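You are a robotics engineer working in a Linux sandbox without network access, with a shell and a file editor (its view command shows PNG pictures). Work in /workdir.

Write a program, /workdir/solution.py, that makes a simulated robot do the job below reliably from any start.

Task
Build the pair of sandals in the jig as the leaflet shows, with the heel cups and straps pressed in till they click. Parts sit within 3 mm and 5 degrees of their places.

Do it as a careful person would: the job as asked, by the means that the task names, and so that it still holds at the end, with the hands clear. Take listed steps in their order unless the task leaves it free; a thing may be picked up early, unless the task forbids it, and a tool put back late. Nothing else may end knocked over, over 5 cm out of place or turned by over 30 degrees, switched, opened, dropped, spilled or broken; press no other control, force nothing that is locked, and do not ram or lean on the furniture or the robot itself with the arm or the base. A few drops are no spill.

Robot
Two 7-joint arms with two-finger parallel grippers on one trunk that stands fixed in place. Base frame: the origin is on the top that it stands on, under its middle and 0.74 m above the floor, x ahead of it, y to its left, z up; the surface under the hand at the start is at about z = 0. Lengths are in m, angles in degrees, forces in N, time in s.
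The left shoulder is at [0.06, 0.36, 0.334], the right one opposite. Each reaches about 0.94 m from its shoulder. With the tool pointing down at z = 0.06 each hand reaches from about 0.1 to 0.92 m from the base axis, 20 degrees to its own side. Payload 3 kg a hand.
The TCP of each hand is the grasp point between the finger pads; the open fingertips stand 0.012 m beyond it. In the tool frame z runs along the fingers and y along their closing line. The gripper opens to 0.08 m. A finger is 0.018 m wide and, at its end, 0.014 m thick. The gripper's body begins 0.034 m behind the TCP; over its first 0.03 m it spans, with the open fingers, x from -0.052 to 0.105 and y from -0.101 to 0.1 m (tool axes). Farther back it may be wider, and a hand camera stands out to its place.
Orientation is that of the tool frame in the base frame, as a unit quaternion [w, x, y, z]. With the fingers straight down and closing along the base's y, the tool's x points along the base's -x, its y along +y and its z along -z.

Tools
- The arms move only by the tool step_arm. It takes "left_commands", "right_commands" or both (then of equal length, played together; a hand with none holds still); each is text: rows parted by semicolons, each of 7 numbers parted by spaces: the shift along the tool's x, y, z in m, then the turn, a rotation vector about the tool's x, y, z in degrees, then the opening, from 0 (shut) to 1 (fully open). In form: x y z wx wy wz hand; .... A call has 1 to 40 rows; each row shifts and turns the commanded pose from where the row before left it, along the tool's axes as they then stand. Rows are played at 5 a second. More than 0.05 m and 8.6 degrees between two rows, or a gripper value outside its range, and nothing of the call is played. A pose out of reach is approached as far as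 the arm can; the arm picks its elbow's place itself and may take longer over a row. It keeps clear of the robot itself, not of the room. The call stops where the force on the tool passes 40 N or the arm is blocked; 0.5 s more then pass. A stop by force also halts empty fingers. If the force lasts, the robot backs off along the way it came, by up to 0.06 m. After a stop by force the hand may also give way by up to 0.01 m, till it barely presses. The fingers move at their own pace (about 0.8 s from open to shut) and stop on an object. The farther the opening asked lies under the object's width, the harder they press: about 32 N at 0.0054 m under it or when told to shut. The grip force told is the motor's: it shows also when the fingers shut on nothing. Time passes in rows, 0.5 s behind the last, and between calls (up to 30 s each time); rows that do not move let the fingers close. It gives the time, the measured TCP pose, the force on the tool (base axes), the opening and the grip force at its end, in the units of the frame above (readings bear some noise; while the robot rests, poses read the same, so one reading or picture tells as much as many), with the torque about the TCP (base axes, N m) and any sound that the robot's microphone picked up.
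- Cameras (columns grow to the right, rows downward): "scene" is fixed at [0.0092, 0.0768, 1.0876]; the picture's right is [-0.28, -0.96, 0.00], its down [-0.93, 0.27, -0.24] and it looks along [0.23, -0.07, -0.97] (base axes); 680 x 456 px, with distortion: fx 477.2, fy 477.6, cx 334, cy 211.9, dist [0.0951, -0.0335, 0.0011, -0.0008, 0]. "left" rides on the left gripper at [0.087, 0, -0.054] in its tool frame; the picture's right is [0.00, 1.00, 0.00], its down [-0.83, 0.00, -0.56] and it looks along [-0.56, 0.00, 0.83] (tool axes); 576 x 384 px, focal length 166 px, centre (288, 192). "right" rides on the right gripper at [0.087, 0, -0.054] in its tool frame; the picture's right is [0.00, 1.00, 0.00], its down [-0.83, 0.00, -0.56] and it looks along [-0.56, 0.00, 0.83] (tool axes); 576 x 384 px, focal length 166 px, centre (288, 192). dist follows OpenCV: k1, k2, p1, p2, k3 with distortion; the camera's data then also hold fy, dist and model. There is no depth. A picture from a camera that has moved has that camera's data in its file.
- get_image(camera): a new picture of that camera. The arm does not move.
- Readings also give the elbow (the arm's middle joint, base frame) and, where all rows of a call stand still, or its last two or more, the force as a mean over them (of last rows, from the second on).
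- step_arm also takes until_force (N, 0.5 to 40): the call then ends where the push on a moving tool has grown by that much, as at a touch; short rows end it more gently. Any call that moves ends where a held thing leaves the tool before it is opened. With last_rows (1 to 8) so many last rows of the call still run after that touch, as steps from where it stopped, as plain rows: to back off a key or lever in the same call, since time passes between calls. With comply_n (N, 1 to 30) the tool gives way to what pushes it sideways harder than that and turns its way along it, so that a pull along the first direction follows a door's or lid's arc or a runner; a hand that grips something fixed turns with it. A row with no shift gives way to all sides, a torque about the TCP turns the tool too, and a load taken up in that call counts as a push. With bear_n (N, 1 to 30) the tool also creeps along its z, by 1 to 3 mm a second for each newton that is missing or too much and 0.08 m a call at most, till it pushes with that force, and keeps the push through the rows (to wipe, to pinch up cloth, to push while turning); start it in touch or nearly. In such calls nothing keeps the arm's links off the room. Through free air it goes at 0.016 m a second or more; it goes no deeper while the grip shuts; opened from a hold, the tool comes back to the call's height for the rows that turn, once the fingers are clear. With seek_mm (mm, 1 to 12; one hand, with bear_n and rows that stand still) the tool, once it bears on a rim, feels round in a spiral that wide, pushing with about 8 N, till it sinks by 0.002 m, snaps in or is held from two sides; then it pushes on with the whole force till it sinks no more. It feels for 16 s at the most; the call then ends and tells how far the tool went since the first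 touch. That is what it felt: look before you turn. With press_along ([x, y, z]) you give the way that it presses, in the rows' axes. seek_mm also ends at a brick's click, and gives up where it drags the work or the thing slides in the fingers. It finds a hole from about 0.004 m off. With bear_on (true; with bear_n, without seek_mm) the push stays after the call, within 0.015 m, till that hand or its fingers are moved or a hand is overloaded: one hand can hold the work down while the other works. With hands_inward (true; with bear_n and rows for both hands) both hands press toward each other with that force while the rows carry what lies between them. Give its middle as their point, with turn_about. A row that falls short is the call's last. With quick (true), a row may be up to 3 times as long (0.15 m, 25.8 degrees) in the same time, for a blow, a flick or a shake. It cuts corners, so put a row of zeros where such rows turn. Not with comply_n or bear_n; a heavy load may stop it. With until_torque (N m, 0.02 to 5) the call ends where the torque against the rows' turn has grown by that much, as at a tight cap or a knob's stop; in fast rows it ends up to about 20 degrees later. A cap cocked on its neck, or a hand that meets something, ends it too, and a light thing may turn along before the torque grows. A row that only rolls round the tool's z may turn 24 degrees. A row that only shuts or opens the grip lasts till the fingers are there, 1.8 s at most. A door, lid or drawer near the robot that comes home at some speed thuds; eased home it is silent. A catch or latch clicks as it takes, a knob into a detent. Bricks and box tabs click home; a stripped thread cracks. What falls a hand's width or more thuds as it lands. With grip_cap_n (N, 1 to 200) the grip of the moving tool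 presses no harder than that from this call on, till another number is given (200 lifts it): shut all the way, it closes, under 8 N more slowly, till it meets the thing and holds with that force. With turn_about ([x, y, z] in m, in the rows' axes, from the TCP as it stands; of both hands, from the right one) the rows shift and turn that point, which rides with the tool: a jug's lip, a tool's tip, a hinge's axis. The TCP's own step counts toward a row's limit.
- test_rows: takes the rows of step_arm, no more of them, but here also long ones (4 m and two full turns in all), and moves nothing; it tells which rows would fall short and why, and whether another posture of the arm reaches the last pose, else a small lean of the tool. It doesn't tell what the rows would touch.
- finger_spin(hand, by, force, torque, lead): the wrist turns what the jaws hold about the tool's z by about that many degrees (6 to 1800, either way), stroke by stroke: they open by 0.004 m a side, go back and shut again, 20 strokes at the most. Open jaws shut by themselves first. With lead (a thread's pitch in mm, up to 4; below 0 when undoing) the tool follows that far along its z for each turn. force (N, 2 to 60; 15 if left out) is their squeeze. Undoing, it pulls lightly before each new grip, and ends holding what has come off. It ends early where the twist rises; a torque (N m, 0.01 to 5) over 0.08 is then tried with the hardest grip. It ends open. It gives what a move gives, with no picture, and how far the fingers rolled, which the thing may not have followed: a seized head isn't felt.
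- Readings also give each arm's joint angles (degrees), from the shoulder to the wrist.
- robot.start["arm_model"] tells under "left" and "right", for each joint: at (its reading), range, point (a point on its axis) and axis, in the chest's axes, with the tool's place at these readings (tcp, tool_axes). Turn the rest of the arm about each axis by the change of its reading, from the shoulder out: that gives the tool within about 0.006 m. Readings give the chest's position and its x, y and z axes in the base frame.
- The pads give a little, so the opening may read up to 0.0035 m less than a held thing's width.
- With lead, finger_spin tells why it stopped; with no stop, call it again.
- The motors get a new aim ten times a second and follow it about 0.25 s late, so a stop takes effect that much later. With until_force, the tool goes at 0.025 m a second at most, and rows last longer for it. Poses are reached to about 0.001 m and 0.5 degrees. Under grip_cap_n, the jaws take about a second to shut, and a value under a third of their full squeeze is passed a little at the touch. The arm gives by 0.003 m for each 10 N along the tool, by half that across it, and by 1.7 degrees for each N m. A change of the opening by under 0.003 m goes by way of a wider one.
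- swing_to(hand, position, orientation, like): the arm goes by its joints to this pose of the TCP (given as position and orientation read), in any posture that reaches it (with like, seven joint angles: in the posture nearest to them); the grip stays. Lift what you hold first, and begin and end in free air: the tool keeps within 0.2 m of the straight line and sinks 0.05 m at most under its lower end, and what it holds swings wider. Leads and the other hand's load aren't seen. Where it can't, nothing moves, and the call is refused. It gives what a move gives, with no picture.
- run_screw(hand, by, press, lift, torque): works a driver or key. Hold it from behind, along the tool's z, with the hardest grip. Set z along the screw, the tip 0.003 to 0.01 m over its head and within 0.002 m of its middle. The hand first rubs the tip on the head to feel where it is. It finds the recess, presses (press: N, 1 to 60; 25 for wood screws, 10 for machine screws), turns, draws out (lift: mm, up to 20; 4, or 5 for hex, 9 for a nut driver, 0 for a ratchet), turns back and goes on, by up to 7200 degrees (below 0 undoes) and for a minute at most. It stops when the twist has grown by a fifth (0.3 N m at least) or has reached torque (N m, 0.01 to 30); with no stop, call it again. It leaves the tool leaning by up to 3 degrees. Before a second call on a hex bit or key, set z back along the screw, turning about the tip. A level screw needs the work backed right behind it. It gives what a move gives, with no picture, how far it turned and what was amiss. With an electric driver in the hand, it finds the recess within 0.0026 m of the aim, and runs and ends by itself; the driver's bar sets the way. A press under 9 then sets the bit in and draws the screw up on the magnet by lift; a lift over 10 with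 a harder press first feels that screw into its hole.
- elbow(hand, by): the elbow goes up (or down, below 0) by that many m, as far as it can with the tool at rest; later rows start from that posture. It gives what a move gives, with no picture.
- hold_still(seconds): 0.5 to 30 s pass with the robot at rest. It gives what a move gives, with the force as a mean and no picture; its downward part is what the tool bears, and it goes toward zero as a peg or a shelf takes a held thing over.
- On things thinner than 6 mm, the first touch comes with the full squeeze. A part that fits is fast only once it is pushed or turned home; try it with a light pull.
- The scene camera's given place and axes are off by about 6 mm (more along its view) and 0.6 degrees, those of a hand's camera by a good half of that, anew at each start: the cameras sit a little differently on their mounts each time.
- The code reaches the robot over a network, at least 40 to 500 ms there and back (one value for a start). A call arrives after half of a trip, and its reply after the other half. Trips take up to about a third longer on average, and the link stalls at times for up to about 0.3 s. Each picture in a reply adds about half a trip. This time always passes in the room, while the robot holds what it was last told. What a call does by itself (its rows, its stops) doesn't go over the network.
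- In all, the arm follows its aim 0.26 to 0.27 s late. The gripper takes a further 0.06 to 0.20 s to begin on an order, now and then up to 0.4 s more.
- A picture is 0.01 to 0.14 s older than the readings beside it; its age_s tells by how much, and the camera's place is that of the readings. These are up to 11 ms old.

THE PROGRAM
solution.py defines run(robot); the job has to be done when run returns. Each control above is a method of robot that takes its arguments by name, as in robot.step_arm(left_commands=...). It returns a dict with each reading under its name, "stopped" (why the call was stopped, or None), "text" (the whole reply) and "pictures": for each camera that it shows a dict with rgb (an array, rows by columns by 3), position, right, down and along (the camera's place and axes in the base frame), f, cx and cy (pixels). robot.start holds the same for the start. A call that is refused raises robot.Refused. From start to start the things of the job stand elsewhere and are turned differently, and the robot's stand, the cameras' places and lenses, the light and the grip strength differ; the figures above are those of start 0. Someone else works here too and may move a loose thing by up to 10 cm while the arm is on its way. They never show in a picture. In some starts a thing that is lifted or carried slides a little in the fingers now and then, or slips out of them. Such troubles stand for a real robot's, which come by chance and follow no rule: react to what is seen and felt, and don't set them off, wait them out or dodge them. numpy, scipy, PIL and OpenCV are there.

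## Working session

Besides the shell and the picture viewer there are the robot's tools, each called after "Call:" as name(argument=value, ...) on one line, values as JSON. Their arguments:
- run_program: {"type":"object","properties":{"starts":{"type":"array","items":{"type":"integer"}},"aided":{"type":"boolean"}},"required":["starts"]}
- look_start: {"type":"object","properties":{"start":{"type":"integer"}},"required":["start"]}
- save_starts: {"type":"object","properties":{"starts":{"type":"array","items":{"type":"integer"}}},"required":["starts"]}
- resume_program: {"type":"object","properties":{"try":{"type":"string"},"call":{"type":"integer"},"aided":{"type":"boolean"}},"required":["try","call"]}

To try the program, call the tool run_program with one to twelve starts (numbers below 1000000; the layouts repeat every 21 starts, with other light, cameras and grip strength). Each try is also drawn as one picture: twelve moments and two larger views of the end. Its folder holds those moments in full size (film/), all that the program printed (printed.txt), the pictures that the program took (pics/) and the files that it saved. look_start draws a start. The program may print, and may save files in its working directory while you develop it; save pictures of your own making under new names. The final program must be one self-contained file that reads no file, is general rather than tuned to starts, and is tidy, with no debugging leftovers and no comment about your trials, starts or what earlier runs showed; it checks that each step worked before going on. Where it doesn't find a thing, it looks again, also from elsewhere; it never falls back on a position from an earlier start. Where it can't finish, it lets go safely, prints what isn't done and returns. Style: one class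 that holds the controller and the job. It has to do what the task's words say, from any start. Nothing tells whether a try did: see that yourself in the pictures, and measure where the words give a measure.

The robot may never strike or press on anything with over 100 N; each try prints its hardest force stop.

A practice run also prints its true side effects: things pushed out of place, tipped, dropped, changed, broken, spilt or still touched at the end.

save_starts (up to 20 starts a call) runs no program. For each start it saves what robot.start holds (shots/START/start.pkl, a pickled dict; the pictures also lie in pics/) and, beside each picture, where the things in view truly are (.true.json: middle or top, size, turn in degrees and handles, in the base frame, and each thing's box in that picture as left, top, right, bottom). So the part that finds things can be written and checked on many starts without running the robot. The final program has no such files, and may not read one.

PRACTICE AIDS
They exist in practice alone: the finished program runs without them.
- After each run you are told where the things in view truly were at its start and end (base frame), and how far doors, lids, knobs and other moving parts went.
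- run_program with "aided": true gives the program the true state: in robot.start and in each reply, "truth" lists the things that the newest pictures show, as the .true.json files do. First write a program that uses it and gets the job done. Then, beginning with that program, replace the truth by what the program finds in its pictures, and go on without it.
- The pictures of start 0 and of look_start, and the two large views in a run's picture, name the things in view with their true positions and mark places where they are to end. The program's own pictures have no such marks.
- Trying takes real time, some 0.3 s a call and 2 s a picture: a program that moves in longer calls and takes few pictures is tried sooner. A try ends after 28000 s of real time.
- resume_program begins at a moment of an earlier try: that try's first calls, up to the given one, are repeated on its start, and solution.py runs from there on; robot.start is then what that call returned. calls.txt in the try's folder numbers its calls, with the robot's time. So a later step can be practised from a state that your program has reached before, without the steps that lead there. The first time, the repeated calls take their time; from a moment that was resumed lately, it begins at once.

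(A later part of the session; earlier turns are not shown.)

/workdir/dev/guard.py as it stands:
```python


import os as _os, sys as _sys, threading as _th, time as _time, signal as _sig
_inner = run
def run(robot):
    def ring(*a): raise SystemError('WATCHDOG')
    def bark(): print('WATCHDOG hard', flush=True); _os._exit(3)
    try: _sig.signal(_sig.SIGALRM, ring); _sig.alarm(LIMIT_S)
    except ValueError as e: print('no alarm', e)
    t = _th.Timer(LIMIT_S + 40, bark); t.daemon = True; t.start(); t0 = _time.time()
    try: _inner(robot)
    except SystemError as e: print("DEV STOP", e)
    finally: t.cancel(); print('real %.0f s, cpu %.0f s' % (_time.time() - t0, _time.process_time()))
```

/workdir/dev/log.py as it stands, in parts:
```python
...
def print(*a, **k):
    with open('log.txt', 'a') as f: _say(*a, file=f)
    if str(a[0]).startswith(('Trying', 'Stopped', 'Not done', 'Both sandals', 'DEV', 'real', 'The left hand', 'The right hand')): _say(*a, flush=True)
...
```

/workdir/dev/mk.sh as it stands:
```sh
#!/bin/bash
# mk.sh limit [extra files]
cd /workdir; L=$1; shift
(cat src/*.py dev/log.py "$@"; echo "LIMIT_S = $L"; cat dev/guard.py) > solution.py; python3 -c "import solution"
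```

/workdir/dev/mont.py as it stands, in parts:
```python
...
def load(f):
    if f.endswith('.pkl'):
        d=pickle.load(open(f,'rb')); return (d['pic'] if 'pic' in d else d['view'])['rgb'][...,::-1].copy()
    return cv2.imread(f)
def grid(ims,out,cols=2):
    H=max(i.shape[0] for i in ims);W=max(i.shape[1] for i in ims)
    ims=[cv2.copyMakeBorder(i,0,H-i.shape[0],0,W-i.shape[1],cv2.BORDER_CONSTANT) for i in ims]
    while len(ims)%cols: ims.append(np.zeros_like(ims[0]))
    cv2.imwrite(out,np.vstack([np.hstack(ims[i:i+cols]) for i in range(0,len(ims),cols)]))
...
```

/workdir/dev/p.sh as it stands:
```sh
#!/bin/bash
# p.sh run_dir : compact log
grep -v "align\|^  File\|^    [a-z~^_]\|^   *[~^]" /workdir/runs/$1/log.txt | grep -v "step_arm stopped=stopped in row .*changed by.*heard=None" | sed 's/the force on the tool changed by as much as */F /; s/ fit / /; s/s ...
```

```bash
cd /workdir && dev/p.sh 036_start60 | head -75 | cut -c1-150; ls /tmp/*.py; ls shots | tr '\n' ' '
```

```text
 14 c3 jig 0.806 [0.3764 -0.116 0.0006 -0.0001 -0.0001 -0.002 ]
 24 c8 jig 0.9202 [0.3633 -0.1057 -0.0049 -0.0003 0.0003 -0.0025]
 92 c50 calibrated [0.9217 0.7887 0.8824 0.896 0.8194 0.8597 0.8222 0.8318 0.7696 0.846 0.6371 0. 0. 0.7782 0.8775 0.7987 0.7275 0.862 0.8246 0.8356] 
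 92 c50 f001 left outsole 0.7652 moved 490.5 [44.8 376.1 16.1 -0. -0. -0.2]
 92 c50 f002 right outsole 0.8207 moved 638.4 [45.7 -376.3 15.7 0. 0. -0.1]
 92 c50 f003 left midsole 0.8889 moved 418.7 [45.3 181. 17.5 -0. -0. -0. ]
 92 c50 f004 right midsole 0.8479 moved 504.9 [45.1 -180.7 16.2 0. -0. -0. ]
 92 c50 f005 left footbed 0.8694 moved 445.4 [45.2 278.3 16.8 -0. -0. -0.1]
 92 c50 f006 right footbed 0.8673 moved 567.3 [45.5 -278.5 16.5 0. -0. 0.1]
 92 c50 f007 left cushion 0.7652 moved 256.7 [-115. 155.5 16.6 -1.9 -1.5 1.7]
 92 c50 f008 right cushion 0.7869 moved 366.5 [-114.9 -155.1 16.1 0. -0.1 0.1]
 92 c50 f009 left instep strap 0.794 moved 667.8 [-72.1 -457.7 14. 8.8 93.1 6.7]
 92 c50 f010 right instep strap 0.6861 moved 435.8 [-135.2 439.7 9.9 -81.5 59. 83.9]
 92 c50 f011 left toe strap 0.7772 moved 511.3 [-18.1 456.3 18.2 0.6 -0.1 119.4]
 92 c50 f012 right toe strap 0.6324 moved 566.1 [-233.5 -411.1 8.6 -84.8 -55.7 -87.1]
 92 c50 f013 left heel cup 0.2143 moved 676.6 [-63.7 -430.3 27.5 45.5 101.4 -117. ]
 92 c50 f014 left heel cup 0.8406 moved 275.6 [-194.3 -47.7 17.5 0.5 0.2 161.7]
 92 c50 f015 right heel cup 0.8166 moved 234 [-188.5 24.4 18.1 0. 1.3 -107.1]
==== left outsole from call 50
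 92 c50 pick plan right 0 76.99 onward 46.65 width 0.04992 tool z [-0.001 -0.0006 -1. ]
 127 c54 f016 left outsole 0.7834 moved 1.514 [45.8 375.6 16.2 0.1 -0.3 0.1]
 133 c57 gripped right 0.0516 0.04992 [-0.0003 0.0003 0.0008 0.0001 0.0017 -0.0003] [0.2, 0.6, 0.4]
 137 c60 f017 left outsole 0.6936 moved 0.7614 [44.6 374.9 80.7 0.5 0.1 -0.2]
 152 c70 f018 left outsole 0.6602 moved 1.759 [-0.3 52.3 68.6 0.2 -0.5 -0.1]
 152 c70 jig check 0.7891 [-0.4332 0.3391 0.1253 0.3471 -0.0606 0.6287]
 155 c73 f019 left outsole 0.7911 moved 1.418 [0.4 52.4 53.3 0.8 0.4 0. ]
 155 c73 jig check 0.8431 [0.2005 -0.4091 -0.1067 -0.204 -0.0263 0.2138]
 157 c76 f020 left outsole 0.8183 moved 0.498 [0.1 52.7 52.3 0.2 0. -0. ]
 157 c76 jig check 0.8387 [-0.1114 -0.0538 -0.0766 -0.0028 -0.0089 0.2499]
 165 c77 lowered row 31 (right hand) 3.658 [0.0465 -0.2624] [-0.1, -0.6, 0.6] 
 168 c81 f021 left outsole 0.7639 moved 1.216 [0.5 52.3 20.5 0. -0. 0.3]
==== right outsole from call 81
 168 c81 pick plan right 0 72.56 onward 49.17 width 0.04992 tool z [-0.001 -0.0004 -1. ]
 182 c88 f022 right outsole 0.9109 moved 0.6707 [45.4 -376. 16. 0.2 -0.2 -0.1]
 187 c91 gripped right 0.0516 0.04992 [-0.0002 -0.0001 0.0001 -0.0032 -0.0034 -0.0004] [-0.3, 0.3, -0.7]
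 192 c94 f023 right outsole 0.8174 moved 2.04 [44.5 -377.2 79. -0.1 0.2 0.2]
 203 c102 f024 right outsole 0.8389 moved 1.748 [-0.6 -52.4 68.4 1. -0.4 0. ]
 203 c102 jig check 0.7734 [-0.467 -0.245 -0.2512 -0.2346 -0.0115 0.5954]
 206 c106 f025 right outsole 0.8229 moved 0.4577 [-0.3 -52.9 53.2 0.3 -0.3 -0.2]
 206 c106 jig check 0.7924 [0.1717 0.2707 -0.0374 0.0077 -0.0661 -0.4399]
 208 c109 f026 right outsole 0.8309 moved 0.2996 [-0.4 -53.1 53. -0.2 -0.1 -0. ]
 208 c109 jig check 0.7949 [0.0921 -0.0406 0.0433 0.0024 0.0635 0.4583]
 217 c110 lowered row 32 (right hand) 2.533 [0.2279 -0.7979] [0.2, -1.0, -0.2] 
 220 c114 f027 right outsole 0.7606 moved 0.9034 [0.5 -53.1 20.6 0. -0.2 -0.2]
Both outsoles are in place.
==== left midsole from call 114
 220 c114 pick plan right 0 39.7 onward 19.67 width 0.04992 tool z [-0.001 -0.0007 -1. ]
 234 c121 f028 left midsole 0.4804 moved 1.117 [45.9 180.2 17.4 0.1 -0.1 -0.1]
Trying again: the midsole is not where it was.
 pick:1575 <- complete:1853
 250 c130 f029 left midsole 0.91 moved 0.4986 [46.2 180.8 17.5 -0.2 0. -0.1]
 250 c130 pick plan right 8 66.04 onward 19.77 width 0.05163 tool z [-0.0011 -0.0038 -1. ]
 259 c135 f030 left midsole 0.3147 moved 0.5816 [46.1 180.3 17.6 0. -0.1 -0. ]
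Trying again: the midsole is not where it was.
 pick:1575 <- complete:1853
 274 c144 f031 left midsole 0.9263 moved 0.358 [46.4 180.9 17.6 -0.1 0. -0.2]
 274 c144 pick plan left 1 69.63 onward 40.75 width 0.04992 tool z [-0.0016 -0.0031 -1. ]
 282 c149 f032 left midsole 0.6185 moved 0.2763 [46.2 180.8 17.4 -0.1 0.1 -0.1]
 288 c152 gripped left 0.0515 0.04992 [0. -0.0001 0.0006 -0.0025 0.0026 0.0004] [0.1, -0.5, -0.1]
 292 c155 f033 left midsole 0.5263 moved 0.7651 [46.6 181.7 81. -0.1 0.2 -0.2]
 299 c161 f034 left midsole 0.297 moved 0.7459 [-0. 53.1 67.6 0.2 -0.1 -0.3]
 299 c161 f035 left midsole 0.2969 moved 0.7294 [-0. 53.1 67.6 0.2 -0.1 -0.3]
 313 c164 f036 left midsole 0.3007 moved 0.5026 [-0. 53.1 67.7 -0. 0.4 -0.3]
 313 c164 f037 left midsole 0.2995 moved 0.5049 [-0.1 53.1 67.7 0. 0.3 -0.4]
 347 c168 f038 left midsole 0.2629 moved 0.6264 [-0. 53.1 67.7 -0.4 0.3 -0.2]
 347 c168 f039 left midsole 0.2633 moved 0.6545 [-0. 53.1 67.7 -0.4 0.3 -0.2]
 367 c171 f040 left midsole 0.25 moved 2.635 [0.4 53.3 66. 0.5 0. 0.4]
 367 c171 f041 left midsole 0.2502 moved 2.775 [0.4 53.5 65.8 0.6 -0.1 0.3]
 379 c175 f042 left midsole 0.2493 moved 2.077 [-0.3 52.7 67.1 0. -0. 0.8]
 379 c175 f043 left midsole 0.2506 moved 2.574 [-0.3 52.5 67.3 0.1 0.1 1.1]
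 404 c188 f044 left midsole 0.1742 moved 297 [144.7 -176.9 17.3 0. 0. 13.6]
 404 c188 f045 left midsole 0.3262 moved 267.9 [-71.4 -3.1 21.5 -0.2 -0.8 175.7]
 404 c188 f046 left midsole 0.3262 moved 267.9 [-71.4 -3.1 21.5 -0.2 -0.8 175.7]
 404 c188 f047 left midsole 0.3262 moved 267.9 [-71.4 -3.1 21.5 -0.2 -0.8 175.7]
 404 c188 f048 left midsole 0.3888 moved 262.2 [-68.4 -7. 25.7 -6.8 5.2 167.1]
/tmp/a1.py
/tmp/a2.py
/tmp/a3.py
/tmp/c1.py
/tmp/c2.py
/tmp/e.py
/tmp/e1.py
/tmp/e2.py
/tmp/e3.py
/tmp/e4.py
/tmp/e5.py
/tmp/e6.py
/tmp/f.py
/tmp/f1.py
/tmp/f2.py
/tmp/f3.py
/tmp/f4.py
/tmp/final_try.py
/tmp/g1.py
/tmp/g2.py
/tmp/g3.py
/tmp/k.py
/tmp/l1.py
/tmp/next.py
/tmp/o.py
/tmp/p1.py
/tmp/p2.py
/tmp/r1.py
/tmp/r2.py
/tmp/t.py
/tmp/t1.py
/tmp/t10.py
/tmp/t11.py
/tmp/t12.py
/tmp/t13.py
/tmp/t2.py
/tmp/t3.py
/tmp/t4.py
/tmp/t5.py
/tmp/t6.py
/tmp/t7.py
/tmp/t8.py
/tmp/t9.py
/tmp/v1.py
/tmp/x_touch.py
0 1 10 11 12 13 14 15 16 17 18 19 2 3 4 5 6 7 8 9 
```

```bash
cd /workdir && ls runs | wc -l; find runs -name "*.png" -path "*pics*" | wc -l; find runs -name "f*.pkl" | wc -l; for d in runs/*; do n=$(ls $d/*.pkl 2>/dev/null | grep -v state | wc -l); [ $n -gt 0 ] && echo -n "$(basename $d):$n "; done; echo; cat dev/off.py; cat dev/mont.py; ls dev; du -sh runs
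```

```text
83
1
761
004_start1:19 005_start1:6 006_start1:38 007_start8:18 008_start8:1 009_start8:6 012_start8:1 013_start19:28 013_start6:26 013_start9:28 014_start0:28 014_start13:28 014_start17:28 014_start4:28 015_start2:174 016_start2:16 016_start3:21 016_start8:4 017_start2:5 017_start8:3 023_start8:13 024_start8:12 025_start8:3 026_start0:2 026_start13:5 026_start19:11 026_start6:1 026_start9:8 028_start0:1 028_start4:1 028_start6:1 031_start10:2 031_start11:2 031_start14:2 031_start16:1 031_start2:7 031_start5:2 031_start7:1 032_start1:8 032_start12:9 032_start2:1 032_start9:21 033_start10:5 033_start15:7 033_start16:3 033_start19:2 033_start2:6 033_start9:9 034_start2:1 035_start0:4 035_start13:7 035_start17:3 035_start3:4 035_start6:2 036_start43:5 036_start47:9 036_start49:2 036_start50:163 036_start60:150 
# offline harness
import sys,glob,pickle,time,os
sys.path.insert(0,'dev')
exec(''.join(open(f).read() for f in sorted(glob.glob('src/*.py'))))
from mont import grid
np.set_printoptions(precision=2,suppress=True,linewidth=170)
def get_models():
    st=max(os.path.getmtime('src/10_things.py'),os.path.getmtime('src/00_head.py'))
    if os.path.exists('/tmp/models.pkl') and os.path.getmtime('/tmp/models.pkl')>st: return pickle.load(open('/tmp/models.pkl','rb'))
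    m=make_models(); pickle.dump(m,open('/tmp/models.pkl','wb')); return m
def loadv(f):
    d=pickle.load(open(f,'rb')); v=SimpleNamespace(**d['view']); v.rgb=v.rgb.astype(np.float32); v.masks={}
    if 'covers' not in vars(v): v.covers=np.full(v.rgb.shape[:2],np.inf,np.float32)
    v.d=d; v.name=f.split('/')[-1][:-4]; return v
def loadall(run,pat): return [loadv(f) for f in sorted(glob.glob('%s/%s.pkl'%(run,pat)))]
RUNS=sorted(glob.glob('runs/01[34]_*'))
def draw(v,items,S=3,half=60,centre=None,gamma=.7,text=''):
    if centre is None: centre=apply(items[0][1],items[0][0].middle[None])[0]
    if half: 
        u0=np.clip(np.round(project(v,np.array(centre))).astype(int)-half,0,v.size-2*half); im=v.rgb[u0[1]:u0[1]+2*half,u0[0]:u0[0]+2*half,::-1]
    else: u0=np.zeros(2); im=v.rgb[...,::-1]
    im=cv2.resize((255*(np.clip(im,0,255)/255.)**gamma).astype(np.uint8),None,fx=S,fy=S,interpolation=cv2.INTER_CUBIC)
    for model,pose in items:
        for q in (outline(v,model,pose)[2]-u0+.5)*S-.5: cv2.circle(im,tuple(np.round(q*16).astype(int)),9,(0,255,0),-1,cv2.LINE_AA,4)
    cv2.putText(im,text,(3,14),0,.45,(0,255,255),1)
    return im
import json
def pic(f,mount=np.zeros(6)):
    d=json.load(open(f[:-4]+'.json')); d['rgb']=cv2.imread(f)[...,::-1].copy()
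    v=make_view(d,(),f.split('_')[-1][:-4]); v.pose=v.given@nudge(np.array(mount)); v.name=f.split('/')[-1][:-4]; return v
def load_state(f):
    global make_models
    ms=get_models(); mm=make_models; make_models=lambda: ms
    s=SandalMaker(SimpleNamespace(start=pickle.load(open('shots/0/start.pkl','rb')))); make_models=mm
    keep=pickle.load(open(f,'rb'))
    for p,k in zip(s.parts,keep.pop('parts')):
        k.pop('failures', 0); vars(p).update(k)
    r=keep.pop('readings',None); vars(s).update(keep)
    if r: s.state.update(r)
    else:
        for h in HANDS: put(s,h,READY)
    s.note=lambda *a,**k: print(*a)
    return s
def put(s,h,q):
    t=forward(h,q)[0]; x,y,z,w=Rotation.from_matrix(t[:3,:3]).as_quat()
    s.state.update({h+'_joint angles':list(q),h+'_position':list(t[:3,3]),h+'_orientation':[w,x,y,z]}); s.aim[h]=t
def loadf(f):
    d=pickle.load(open(f,'rb')); vs=[]
    for v in d['views']:
        v=SimpleNamespace(**v); v.rgb=v.rgb.astype(np.float32); v.masks={}; v.covers=np.full(v.rgb.shape[:2],np.inf,np.float32); vs.append(v)
    return d,vs
import sys,pickle,cv2,numpy as np
def load(f):
    if f.endswith('.pkl'):
        d=pickle.load(open(f,'rb')); return (d['pic'] if 'pic' in d else d['view'])['rgb'][...,::-1].copy()
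    return cv2.imread(f)
def grid(ims,out,cols=2):
    H=max(i.shape[0] for i in ims);W=max(i.shape[1] for i in ims)
    ims=[cv2.copyMakeBorder(i,0,H-i.shape[0],0,W-i.shape[1],cv2.BORDER_CONSTANT) for i in ims]
    while len(ims)%cols: ims.append(np.zeros_like(ims[0]))
    cv2.imwrite(out,np.vstack([np.hstack(ims[i:i+cols]) for i in range(0,len(ims),cols)]))
def mont(fs,out,cols=2,scale=1.0,crop=None):
    ims=[]
    for f in fs:
        im=load(f)
        if crop: im=im[crop[1]:crop[3],crop[0]:crop[2]]
        im=cv2.resize(im,None,fx=scale,fy=scale,interpolation=cv2.INTER_CUBIC)
        cv2.putText(im,f.split('/')[-1][:-4],(4,16),0,0.55,(0,255,255),1)
        ims.append(im)
    grid(ims,out,cols)
if __name__=='__main__':
    a=sys.argv
    crop=None
    if a[4].startswith('c='): crop=[int(v) for v in a.pop(4)[2:].split(',')]
    mont(a[4:],a[1],int(a[2]),float(a[3]),crop)
a1.py
base.py
c1.py
cal1r.npy
cases.py
crop.py
e1.py
e2.py
e3.py
e4.py
final.py
geo.py
guard.py
k1.py
kin.py
layouts.py
log.py
m1.py
m2.py
m2b.py
m3.py
m4.py
m5.py
m6.py
mk.sh
mock.py
mont.py
off.py
outl.npz
p.sh
p1.py
p2.py
p3.py
p4.py
plot.py
proto.py
shapefit.py
shapes.pkl
sub.py
unused.py
x1.py
x2.py
x3.py
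x4.py
1.6G	runs
```

```bash
cd /workdir && python3 -c "
import cv2,numpy as np
ims=[cv2.imread('runs/036_start50/f004.jpg'),cv2.imread('runs/036_start50/f003.jpg'),cv2.imread('runs/036_start60/f034.jpg'),cv2.imread('runs/036_start60/f029.jpg')]
W=max(i.shape[1] for i in ims)
ims=[np.pad(i,((0,0),(0,W-i.shape[1]),(0,0))) for i in ims]
cv2.imwrite('/tmp/mid_fail.png',np.vstack([np.hstack(ims[:2]),np.hstack(ims[2:])]))"
```

```text
(no output)
```

View /tmp/mid_fail.png

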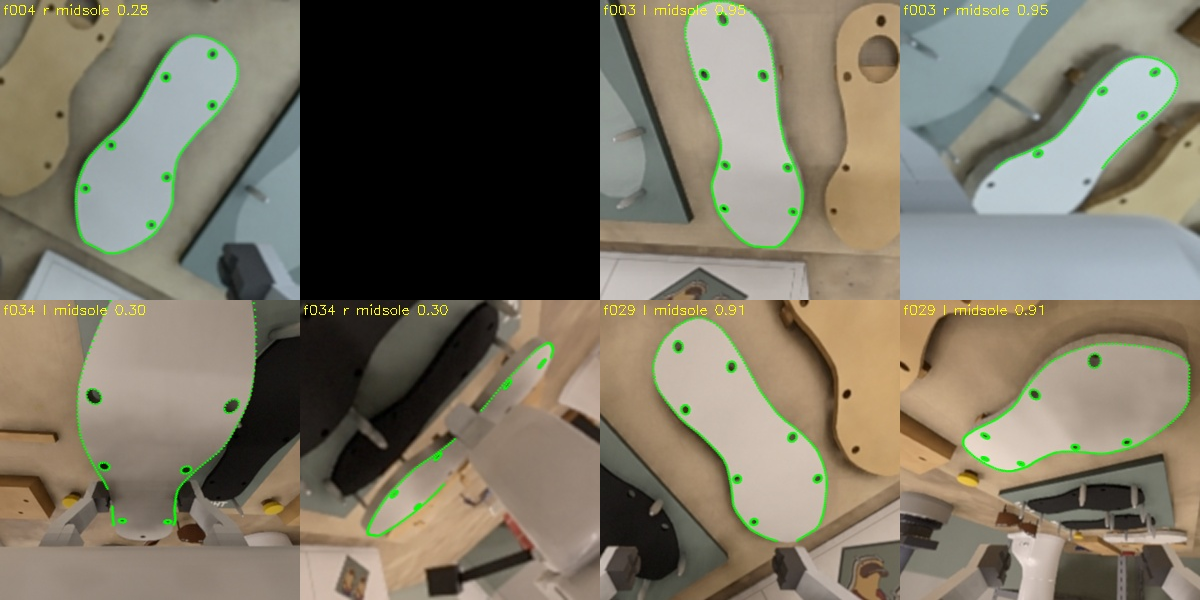

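Call:
save_starts(starts=[105,106,107,108,109,110,111,112,113,114,115,116,117,118,119,120,121,122,123,124])

```text
shots/105: start.pkl, pics/000_scene.true.json, pics/000_right.true.json, pics/000_left.true.json
shots/106: start.pkl, pics/000_scene.true.json, pics/000_right.true.json, pics/000_left.true.json
shots/107: start.pkl, pics/000_scene.true.json, pics/000_right.true.json, pics/000_left.true.json
shots/108: start.pkl, pics/000_scene.true.json, pics/000_right.true.json, pics/000_left.true.json
shots/109: start.pkl, pics/000_scene.true.json, pics/000_right.true.json, pics/000_left.true.json
shots/110: start.pkl, pics/000_scene.true.json, pics/000_right.true.json, pics/000_left.true.json
shots/111: start.pkl, pics/000_scene.true.json, pics/000_right.true.json, pics/000_left.true.json
shots/112: start.pkl, pics/000_scene.true.json, pics/000_right.true.json, pics/000_left.true.json
shots/113: start.pkl, pics/000_scene.true.json, pics/000_right.true.json, pics/000_left.true.json
shots/114: start.pkl, pics/000_scene.true.json, pics/000_right.true.json, pics/000_left.true.json
shots/115: start.pkl, pics/000_scene.true.json, pics/000_right.true.json, pics/000_left.true.json
shots/116: start.pkl, pics/000_scene.true.json, pics/000_right.true.json, pics/000_left.true.json
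shots/117: start.pkl, pics/000_scene.true.json, pics/000_right.true.json, pics/000_left.true.json
shots/118: start.pkl, pics/000_scene.true.json, pics/000_right.true.json, pics/000_left.true.json
shots/119: start.pkl, pics/000_scene.true.json, pics/000_right.true.json, pics/000_left.true.json
shots/120: start.pkl, pics/000_scene.true.json, pics/000_right.true.json, pics/000_left.true.json
shots/121: start.pkl, pics/000_scene.true.json, pics/000_right.true.json, pics/000_left.true.json
shots/122: start.pkl, pics/000_scene.true.json, pics/000_right.true.json, pics/000_left.true.json
shots/123: start.pkl, pics/000_scene.true.json, pics/000_right.true.json, pics/000_left.true.json
shots/124: start.pkl, pics/000_scene.true.json, pics/000_right.true.json, pics/000_left.true.json
```

Call:
save_starts(starts=[126,127,128,129,130,131,132,133,134,135,136,137,138,139,140,141,142,143,50,60])

```text
shots/126: start.pkl, pics/000_scene.true.json, pics/000_right.true.json, pics/000_left.true.json
shots/127: start.pkl, pics/000_scene.true.json, pics/000_right.true.json, pics/000_left.true.json
shots/128: start.pkl, pics/000_scene.true.json, pics/000_right.true.json, pics/000_left.true.json
shots/129: start.pkl, pics/000_scene.true.json, pics/000_right.true.json, pics/000_left.true.json
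shots/130: start.pkl, pics/000_scene.true.json, pics/000_right.true.json, pics/000_left.true.json
shots/131: start.pkl, pics/000_scene.true.json, pics/000_right.true.json, pics/000_left.true.json
shots/132: start.pkl, pics/000_scene.true.json, pics/000_right.true.json, pics/000_left.true.json
shots/133: start.pkl, pics/000_scene.true.json, pics/000_right.true.json, pics/000_left.true.json
shots/134: start.pkl, pics/000_scene.true.json, pics/000_right.true.json, pics/000_left.true.json
shots/135: start.pkl, pics/000_scene.true.json, pics/000_right.true.json, pics/000_left.true.json
shots/136: start.pkl, pics/000_scene.true.json, pics/000_right.true.json, pics/000_left.true.json
shots/137: start.pkl, pics/000_scene.true.json, pics/000_right.true.json, pics/000_left.true.json
shots/138: start.pkl, pics/000_scene.true.json, pics/000_right.true.json, pics/000_left.true.json
shots/139: start.pkl, pics/000_scene.true.json, pics/000_right.true.json, pics/000_left.true.json
shots/140: start.pkl, pics/000_scene.true.json, pics/000_right.true.json, pics/000_left.true.json
shots/141: start.pkl, pics/000_scene.true.json, pics/000_right.true.json, pics/000_left.true.json
shots/142: start.pkl, pics/000_scene.true.json, pics/000_right.true.json, pics/000_left.true.json
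shots/143: start.pkl, pics/000_scene.true.json, pics/000_right.true.json, pics/000_left.true.json
shots/50: start.pkl, pics/000_scene.true.json, pics/000_right.true.json, pics/000_left.true.json
shots/60: start.pkl, pics/000_scene.true.json, pics/000_right.true.json, pics/000_left.true.json
```

```bash
cd /workdir && cat > /tmp/w1.py <<'EOF'
import pickle,glob,numpy as np,cv2,sys
sys.path.insert(0,'dev'); from mont import grid
rows=[];ims=[]
for n in sorted(int(d.split('/')[1]) for d in glob.glob('shots/*')):
    s=pickle.load(open('shots/%d/start.pkl'%n,'rb')); out=[]
    for h in ('left','right'):
        im=s['pictures'][h]['rgb'].astype(np.float32); p=im[368:,150:430]
        m=np.median(p.reshape(-1,3),0); l=np.log(m+6)
        grain=(p-cv2.GaussianBlur(p,(0,0),2)).std()
        out+= [m[1],l[0]-l[2],l[0]+l[2]-2*l[1],grain,im.mean()]
        if n>=105 and n<117 or n in(50,60):
            t=cv2.resize(im[...,::-1].astype(np.uint8),(216,144),interpolation=cv2.INTER_AREA); cv2.putText(t,'%d%s'%(n,h[0]),(3,14),0,.45,(0,255,255),1); ims.append(t)
    print(n,' '.join('%6.2f'%x for x in out))
grid(ims,'/tmp/casts.png',6)
EOF
python3 /tmp/w1.py
```

```text
0 143.00   0.07   0.01   0.76 111.69 132.00   0.05  -0.01   0.78  99.93
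1 144.00  -0.05   0.04   0.73 123.20 176.00   0.02   0.05   0.81 124.18
2 146.00  -0.03   0.03   0.79 114.04 148.00   0.00   0.06   0.84 107.25
3 146.00   0.03   0.02   0.87 122.55 151.00   0.04   0.02   0.76 115.21
4 175.00  -0.01   0.03   0.78 130.23 173.00  -0.05  -0.01   0.74 100.55
5 115.00   0.06   0.02   0.80  94.88 119.00  -0.03   0.03   0.86  95.07
6 114.00   0.09   0.02   0.88  99.50 146.00   0.09   0.04   0.73  84.98
7 127.00   0.10   0.03   0.79  96.40 112.00   0.03  -0.02   2.25  92.60
8 140.00   0.09   0.02   1.94 127.53 167.00   0.09   0.04   0.87 116.71
9 176.00  -0.05   0.04   0.77 117.90 187.00  -0.01   0.05   0.82 119.27
10 152.00   0.17  -0.02   0.80 143.52 147.00   0.16  -0.03   1.71 121.46
11 187.00  -0.04  -0.01   0.88 147.74 172.00   0.00   0.01   0.75 118.17
12 158.00   0.07   0.04   0.88 124.12 115.00   0.06   0.06   0.96  90.50
13 149.00   0.05   0.01   0.77 114.29 125.00   0.03  -0.03   0.79  92.59
14 139.00   0.14   0.03   0.75 107.29 152.00   0.08   0.00   0.73  92.21
15 141.00   0.11   0.03   0.76 108.86 121.00   0.08   0.03   0.76  93.27
16 143.00   0.10   0.03   0.75 103.03 144.00   0.03   0.01   0.81  97.41
17 121.00   0.00  -0.02   0.80  96.74 124.00  -0.02   0.01   0.75  83.43
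18 120.00   0.11   0.03   0.88 122.31 148.00   0.06   0.04   0.78 113.46
19 197.00   0.02   0.02   0.98 123.37 164.00  -0.02   0.03   0.77 121.27
50 159.00   0.04   0.04   0.83 128.14 156.00  -0.18  -0.03   0.74 103.10
60 104.00   0.22   0.03   0.73  98.27 130.00   0.23   0.04   0.73  92.39
105 112.00   0.22   0.05   0.77 109.01 124.00   0.13   0.05   0.74  93.74
106 175.00   0.03   0.02   0.75 121.83 208.00   0.00   0.00   0.78 132.53
107 120.00   0.13   0.00  10.61  88.63 137.00   0.06   0.03   0.74  94.51
108 118.00   0.04  -0.02   0.76 103.52 138.00   0.16   0.04   0.75  96.34
109 156.00   0.05   0.04   0.81 118.32 146.00   0.05   0.04   0.78  87.35
110 141.00   0.05   0.04   0.73 103.46 162.00   0.03   0.03   0.77 112.66
111 122.00   0.08   0.02   0.81 101.57 133.00   0.04  -0.00   0.75  77.56
112 128.00   0.09   0.03   0.77 111.24 162.00   0.09   0.04   0.73 112.26
113 147.00  -0.03  -0.01   0.81 113.08 172.00   0.09   0.01   0.80 117.31
114 127.00   0.12  -0.00   0.91 106.10 152.00   0.06   0.01   0.73 105.58
115 151.00   0.09   0.02   0.82 132.01 155.00  -0.05   0.02   0.82 109.76
116 156.00   0.04   0.02   0.79 121.06 162.00  -0.01   0.02   0.74 110.03
117 118.00   0.11   0.04   0.82  98.98 137.00   0.12   0.03   0.97 101.89
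118 179.00   0.03   0.06   0.80 129.14 149.00  -0.01   0.04   0.80 104.54
119 131.00   0.11   0.08   0.78 116.53 143.00  -0.08   0.08   0.75 108.34
120 160.00   0.07   0.06   0.74 117.58 141.00   0.07   0.05   0.73  93.93
121 225.00   0.02   0.03   0.94 156.57 169.00   0.03   0.01   0.86 118.52
122 135.00   0.17  -0.01   0.78 115.05 149.00   0.06  -0.02   0.81 109.15
123 143.00   0.05  -0.03   0.80 129.46 160.00   0.11  -0.02   1.60 127.09
124 158.00   0.05   0.01   0.76 115.92 161.00   0.04   0.05   0.79 115.20
126 152.00  -0.02   0.08   0.76 128.32 166.00  -0.03   0.02   0.86 118.19
127 148.00   0.03   0.05   0.75 118.45 188.00   0.00   0.03   0.98 138.91
128 149.00   0.12   0.01   0.78 116.82 130.00   0.08   0.02   0.74  91.60
129 109.00   0.11  -0.02   1.06 113.93 118.00   0.11   0.03   0.79  89.29
130 165.00  -0.01   0.04   0.74 127.05 154.50  -0.04   0.02   0.78  94.16
131 163.00   0.05   0.06   0.76 116.06 135.00   0.11   0.04   1.78 119.50
132 144.00   0.11   0.04   0.86 106.50 156.00  -0.02   0.02   0.83  88.37
133 143.00   0.12   0.04   0.88 125.39 167.00   0.02   0.02   0.77 131.73
134 160.00   0.10   0.06   0.80 124.96 141.00   0.03   0.03   0.73  98.23
135 126.00  -0.04  -0.01   0.74 105.39 148.00  -0.03   0.01   0.76 104.77
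136 152.00  -0.02  -0.01   0.78 120.20 157.00  -0.06   0.01   0.73 107.18
137 163.00   0.06  -0.00   0.83 113.12 171.00   0.08   0.04   0.82 108.26
138 181.00   0.02   0.03   0.83 133.69 146.00  -0.04   0.01   0.81  96.21
139 163.00   0.11   0.07   0.77 124.37 172.00   0.00   0.02   0.94 128.90
140 121.00   0.12   0.04   0.78 101.62 141.00   0.09   0.00   0.78 104.31
141 167.00   0.03   0.04   0.77 144.35 159.00  -0.01   0.05   0.87 128.61
142 176.00   0.09   0.03   0.78 135.44 183.00   0.02   0.02   0.83 133.44
143 124.00   0.15   0.00   0.74 106.17 142.00   0.09   0.01   0.80 100.31
```

View /tmp/casts.png

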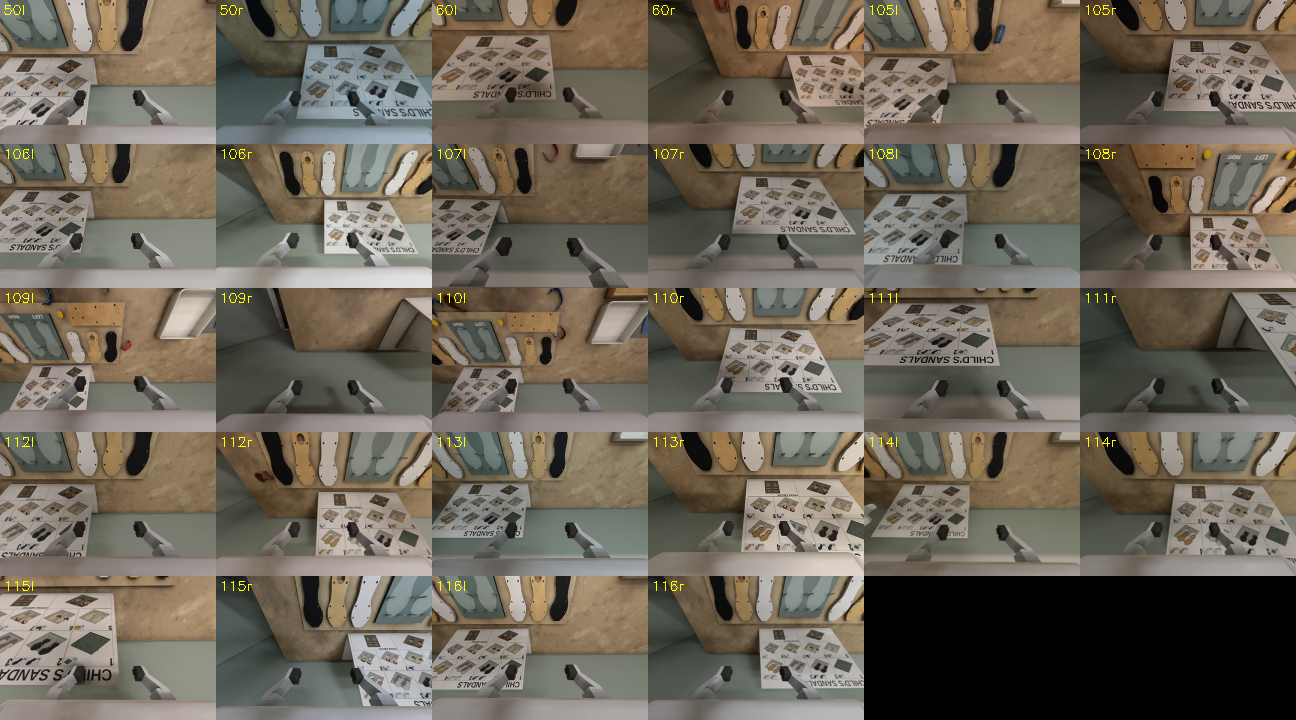

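```bash
cd /workdir && cat > dev/x_cal.py <<'EOF'


_fit_mounts = fit_mounts
def fit_mounts(views, model, jig, mounts):
    out = _fit_mounts(views, model, jig, mounts)
    with open('cal.pkl', 'wb') as f:
        _pk.dump({'views': [{k: (np.round(x).astype(np.uint8) if k == 'rgb' else x) for k, x in vars(v).items() if k not in ('masks', 'covers')} for v in views], 'jig': out[0], 'mounts': out[1], 'scores': out[2], 'truth': _truth[0]}, f)
    raise SystemError('saved')
_truth = [None]
_run0 = run
def run(robot):
    _truth[0] = robot.start.get('truth')
    _run0(robot)
EOF
dev/mk.sh 1200 dev/x_cal.py; rm -f log.txt
```

```text
(no output)
```

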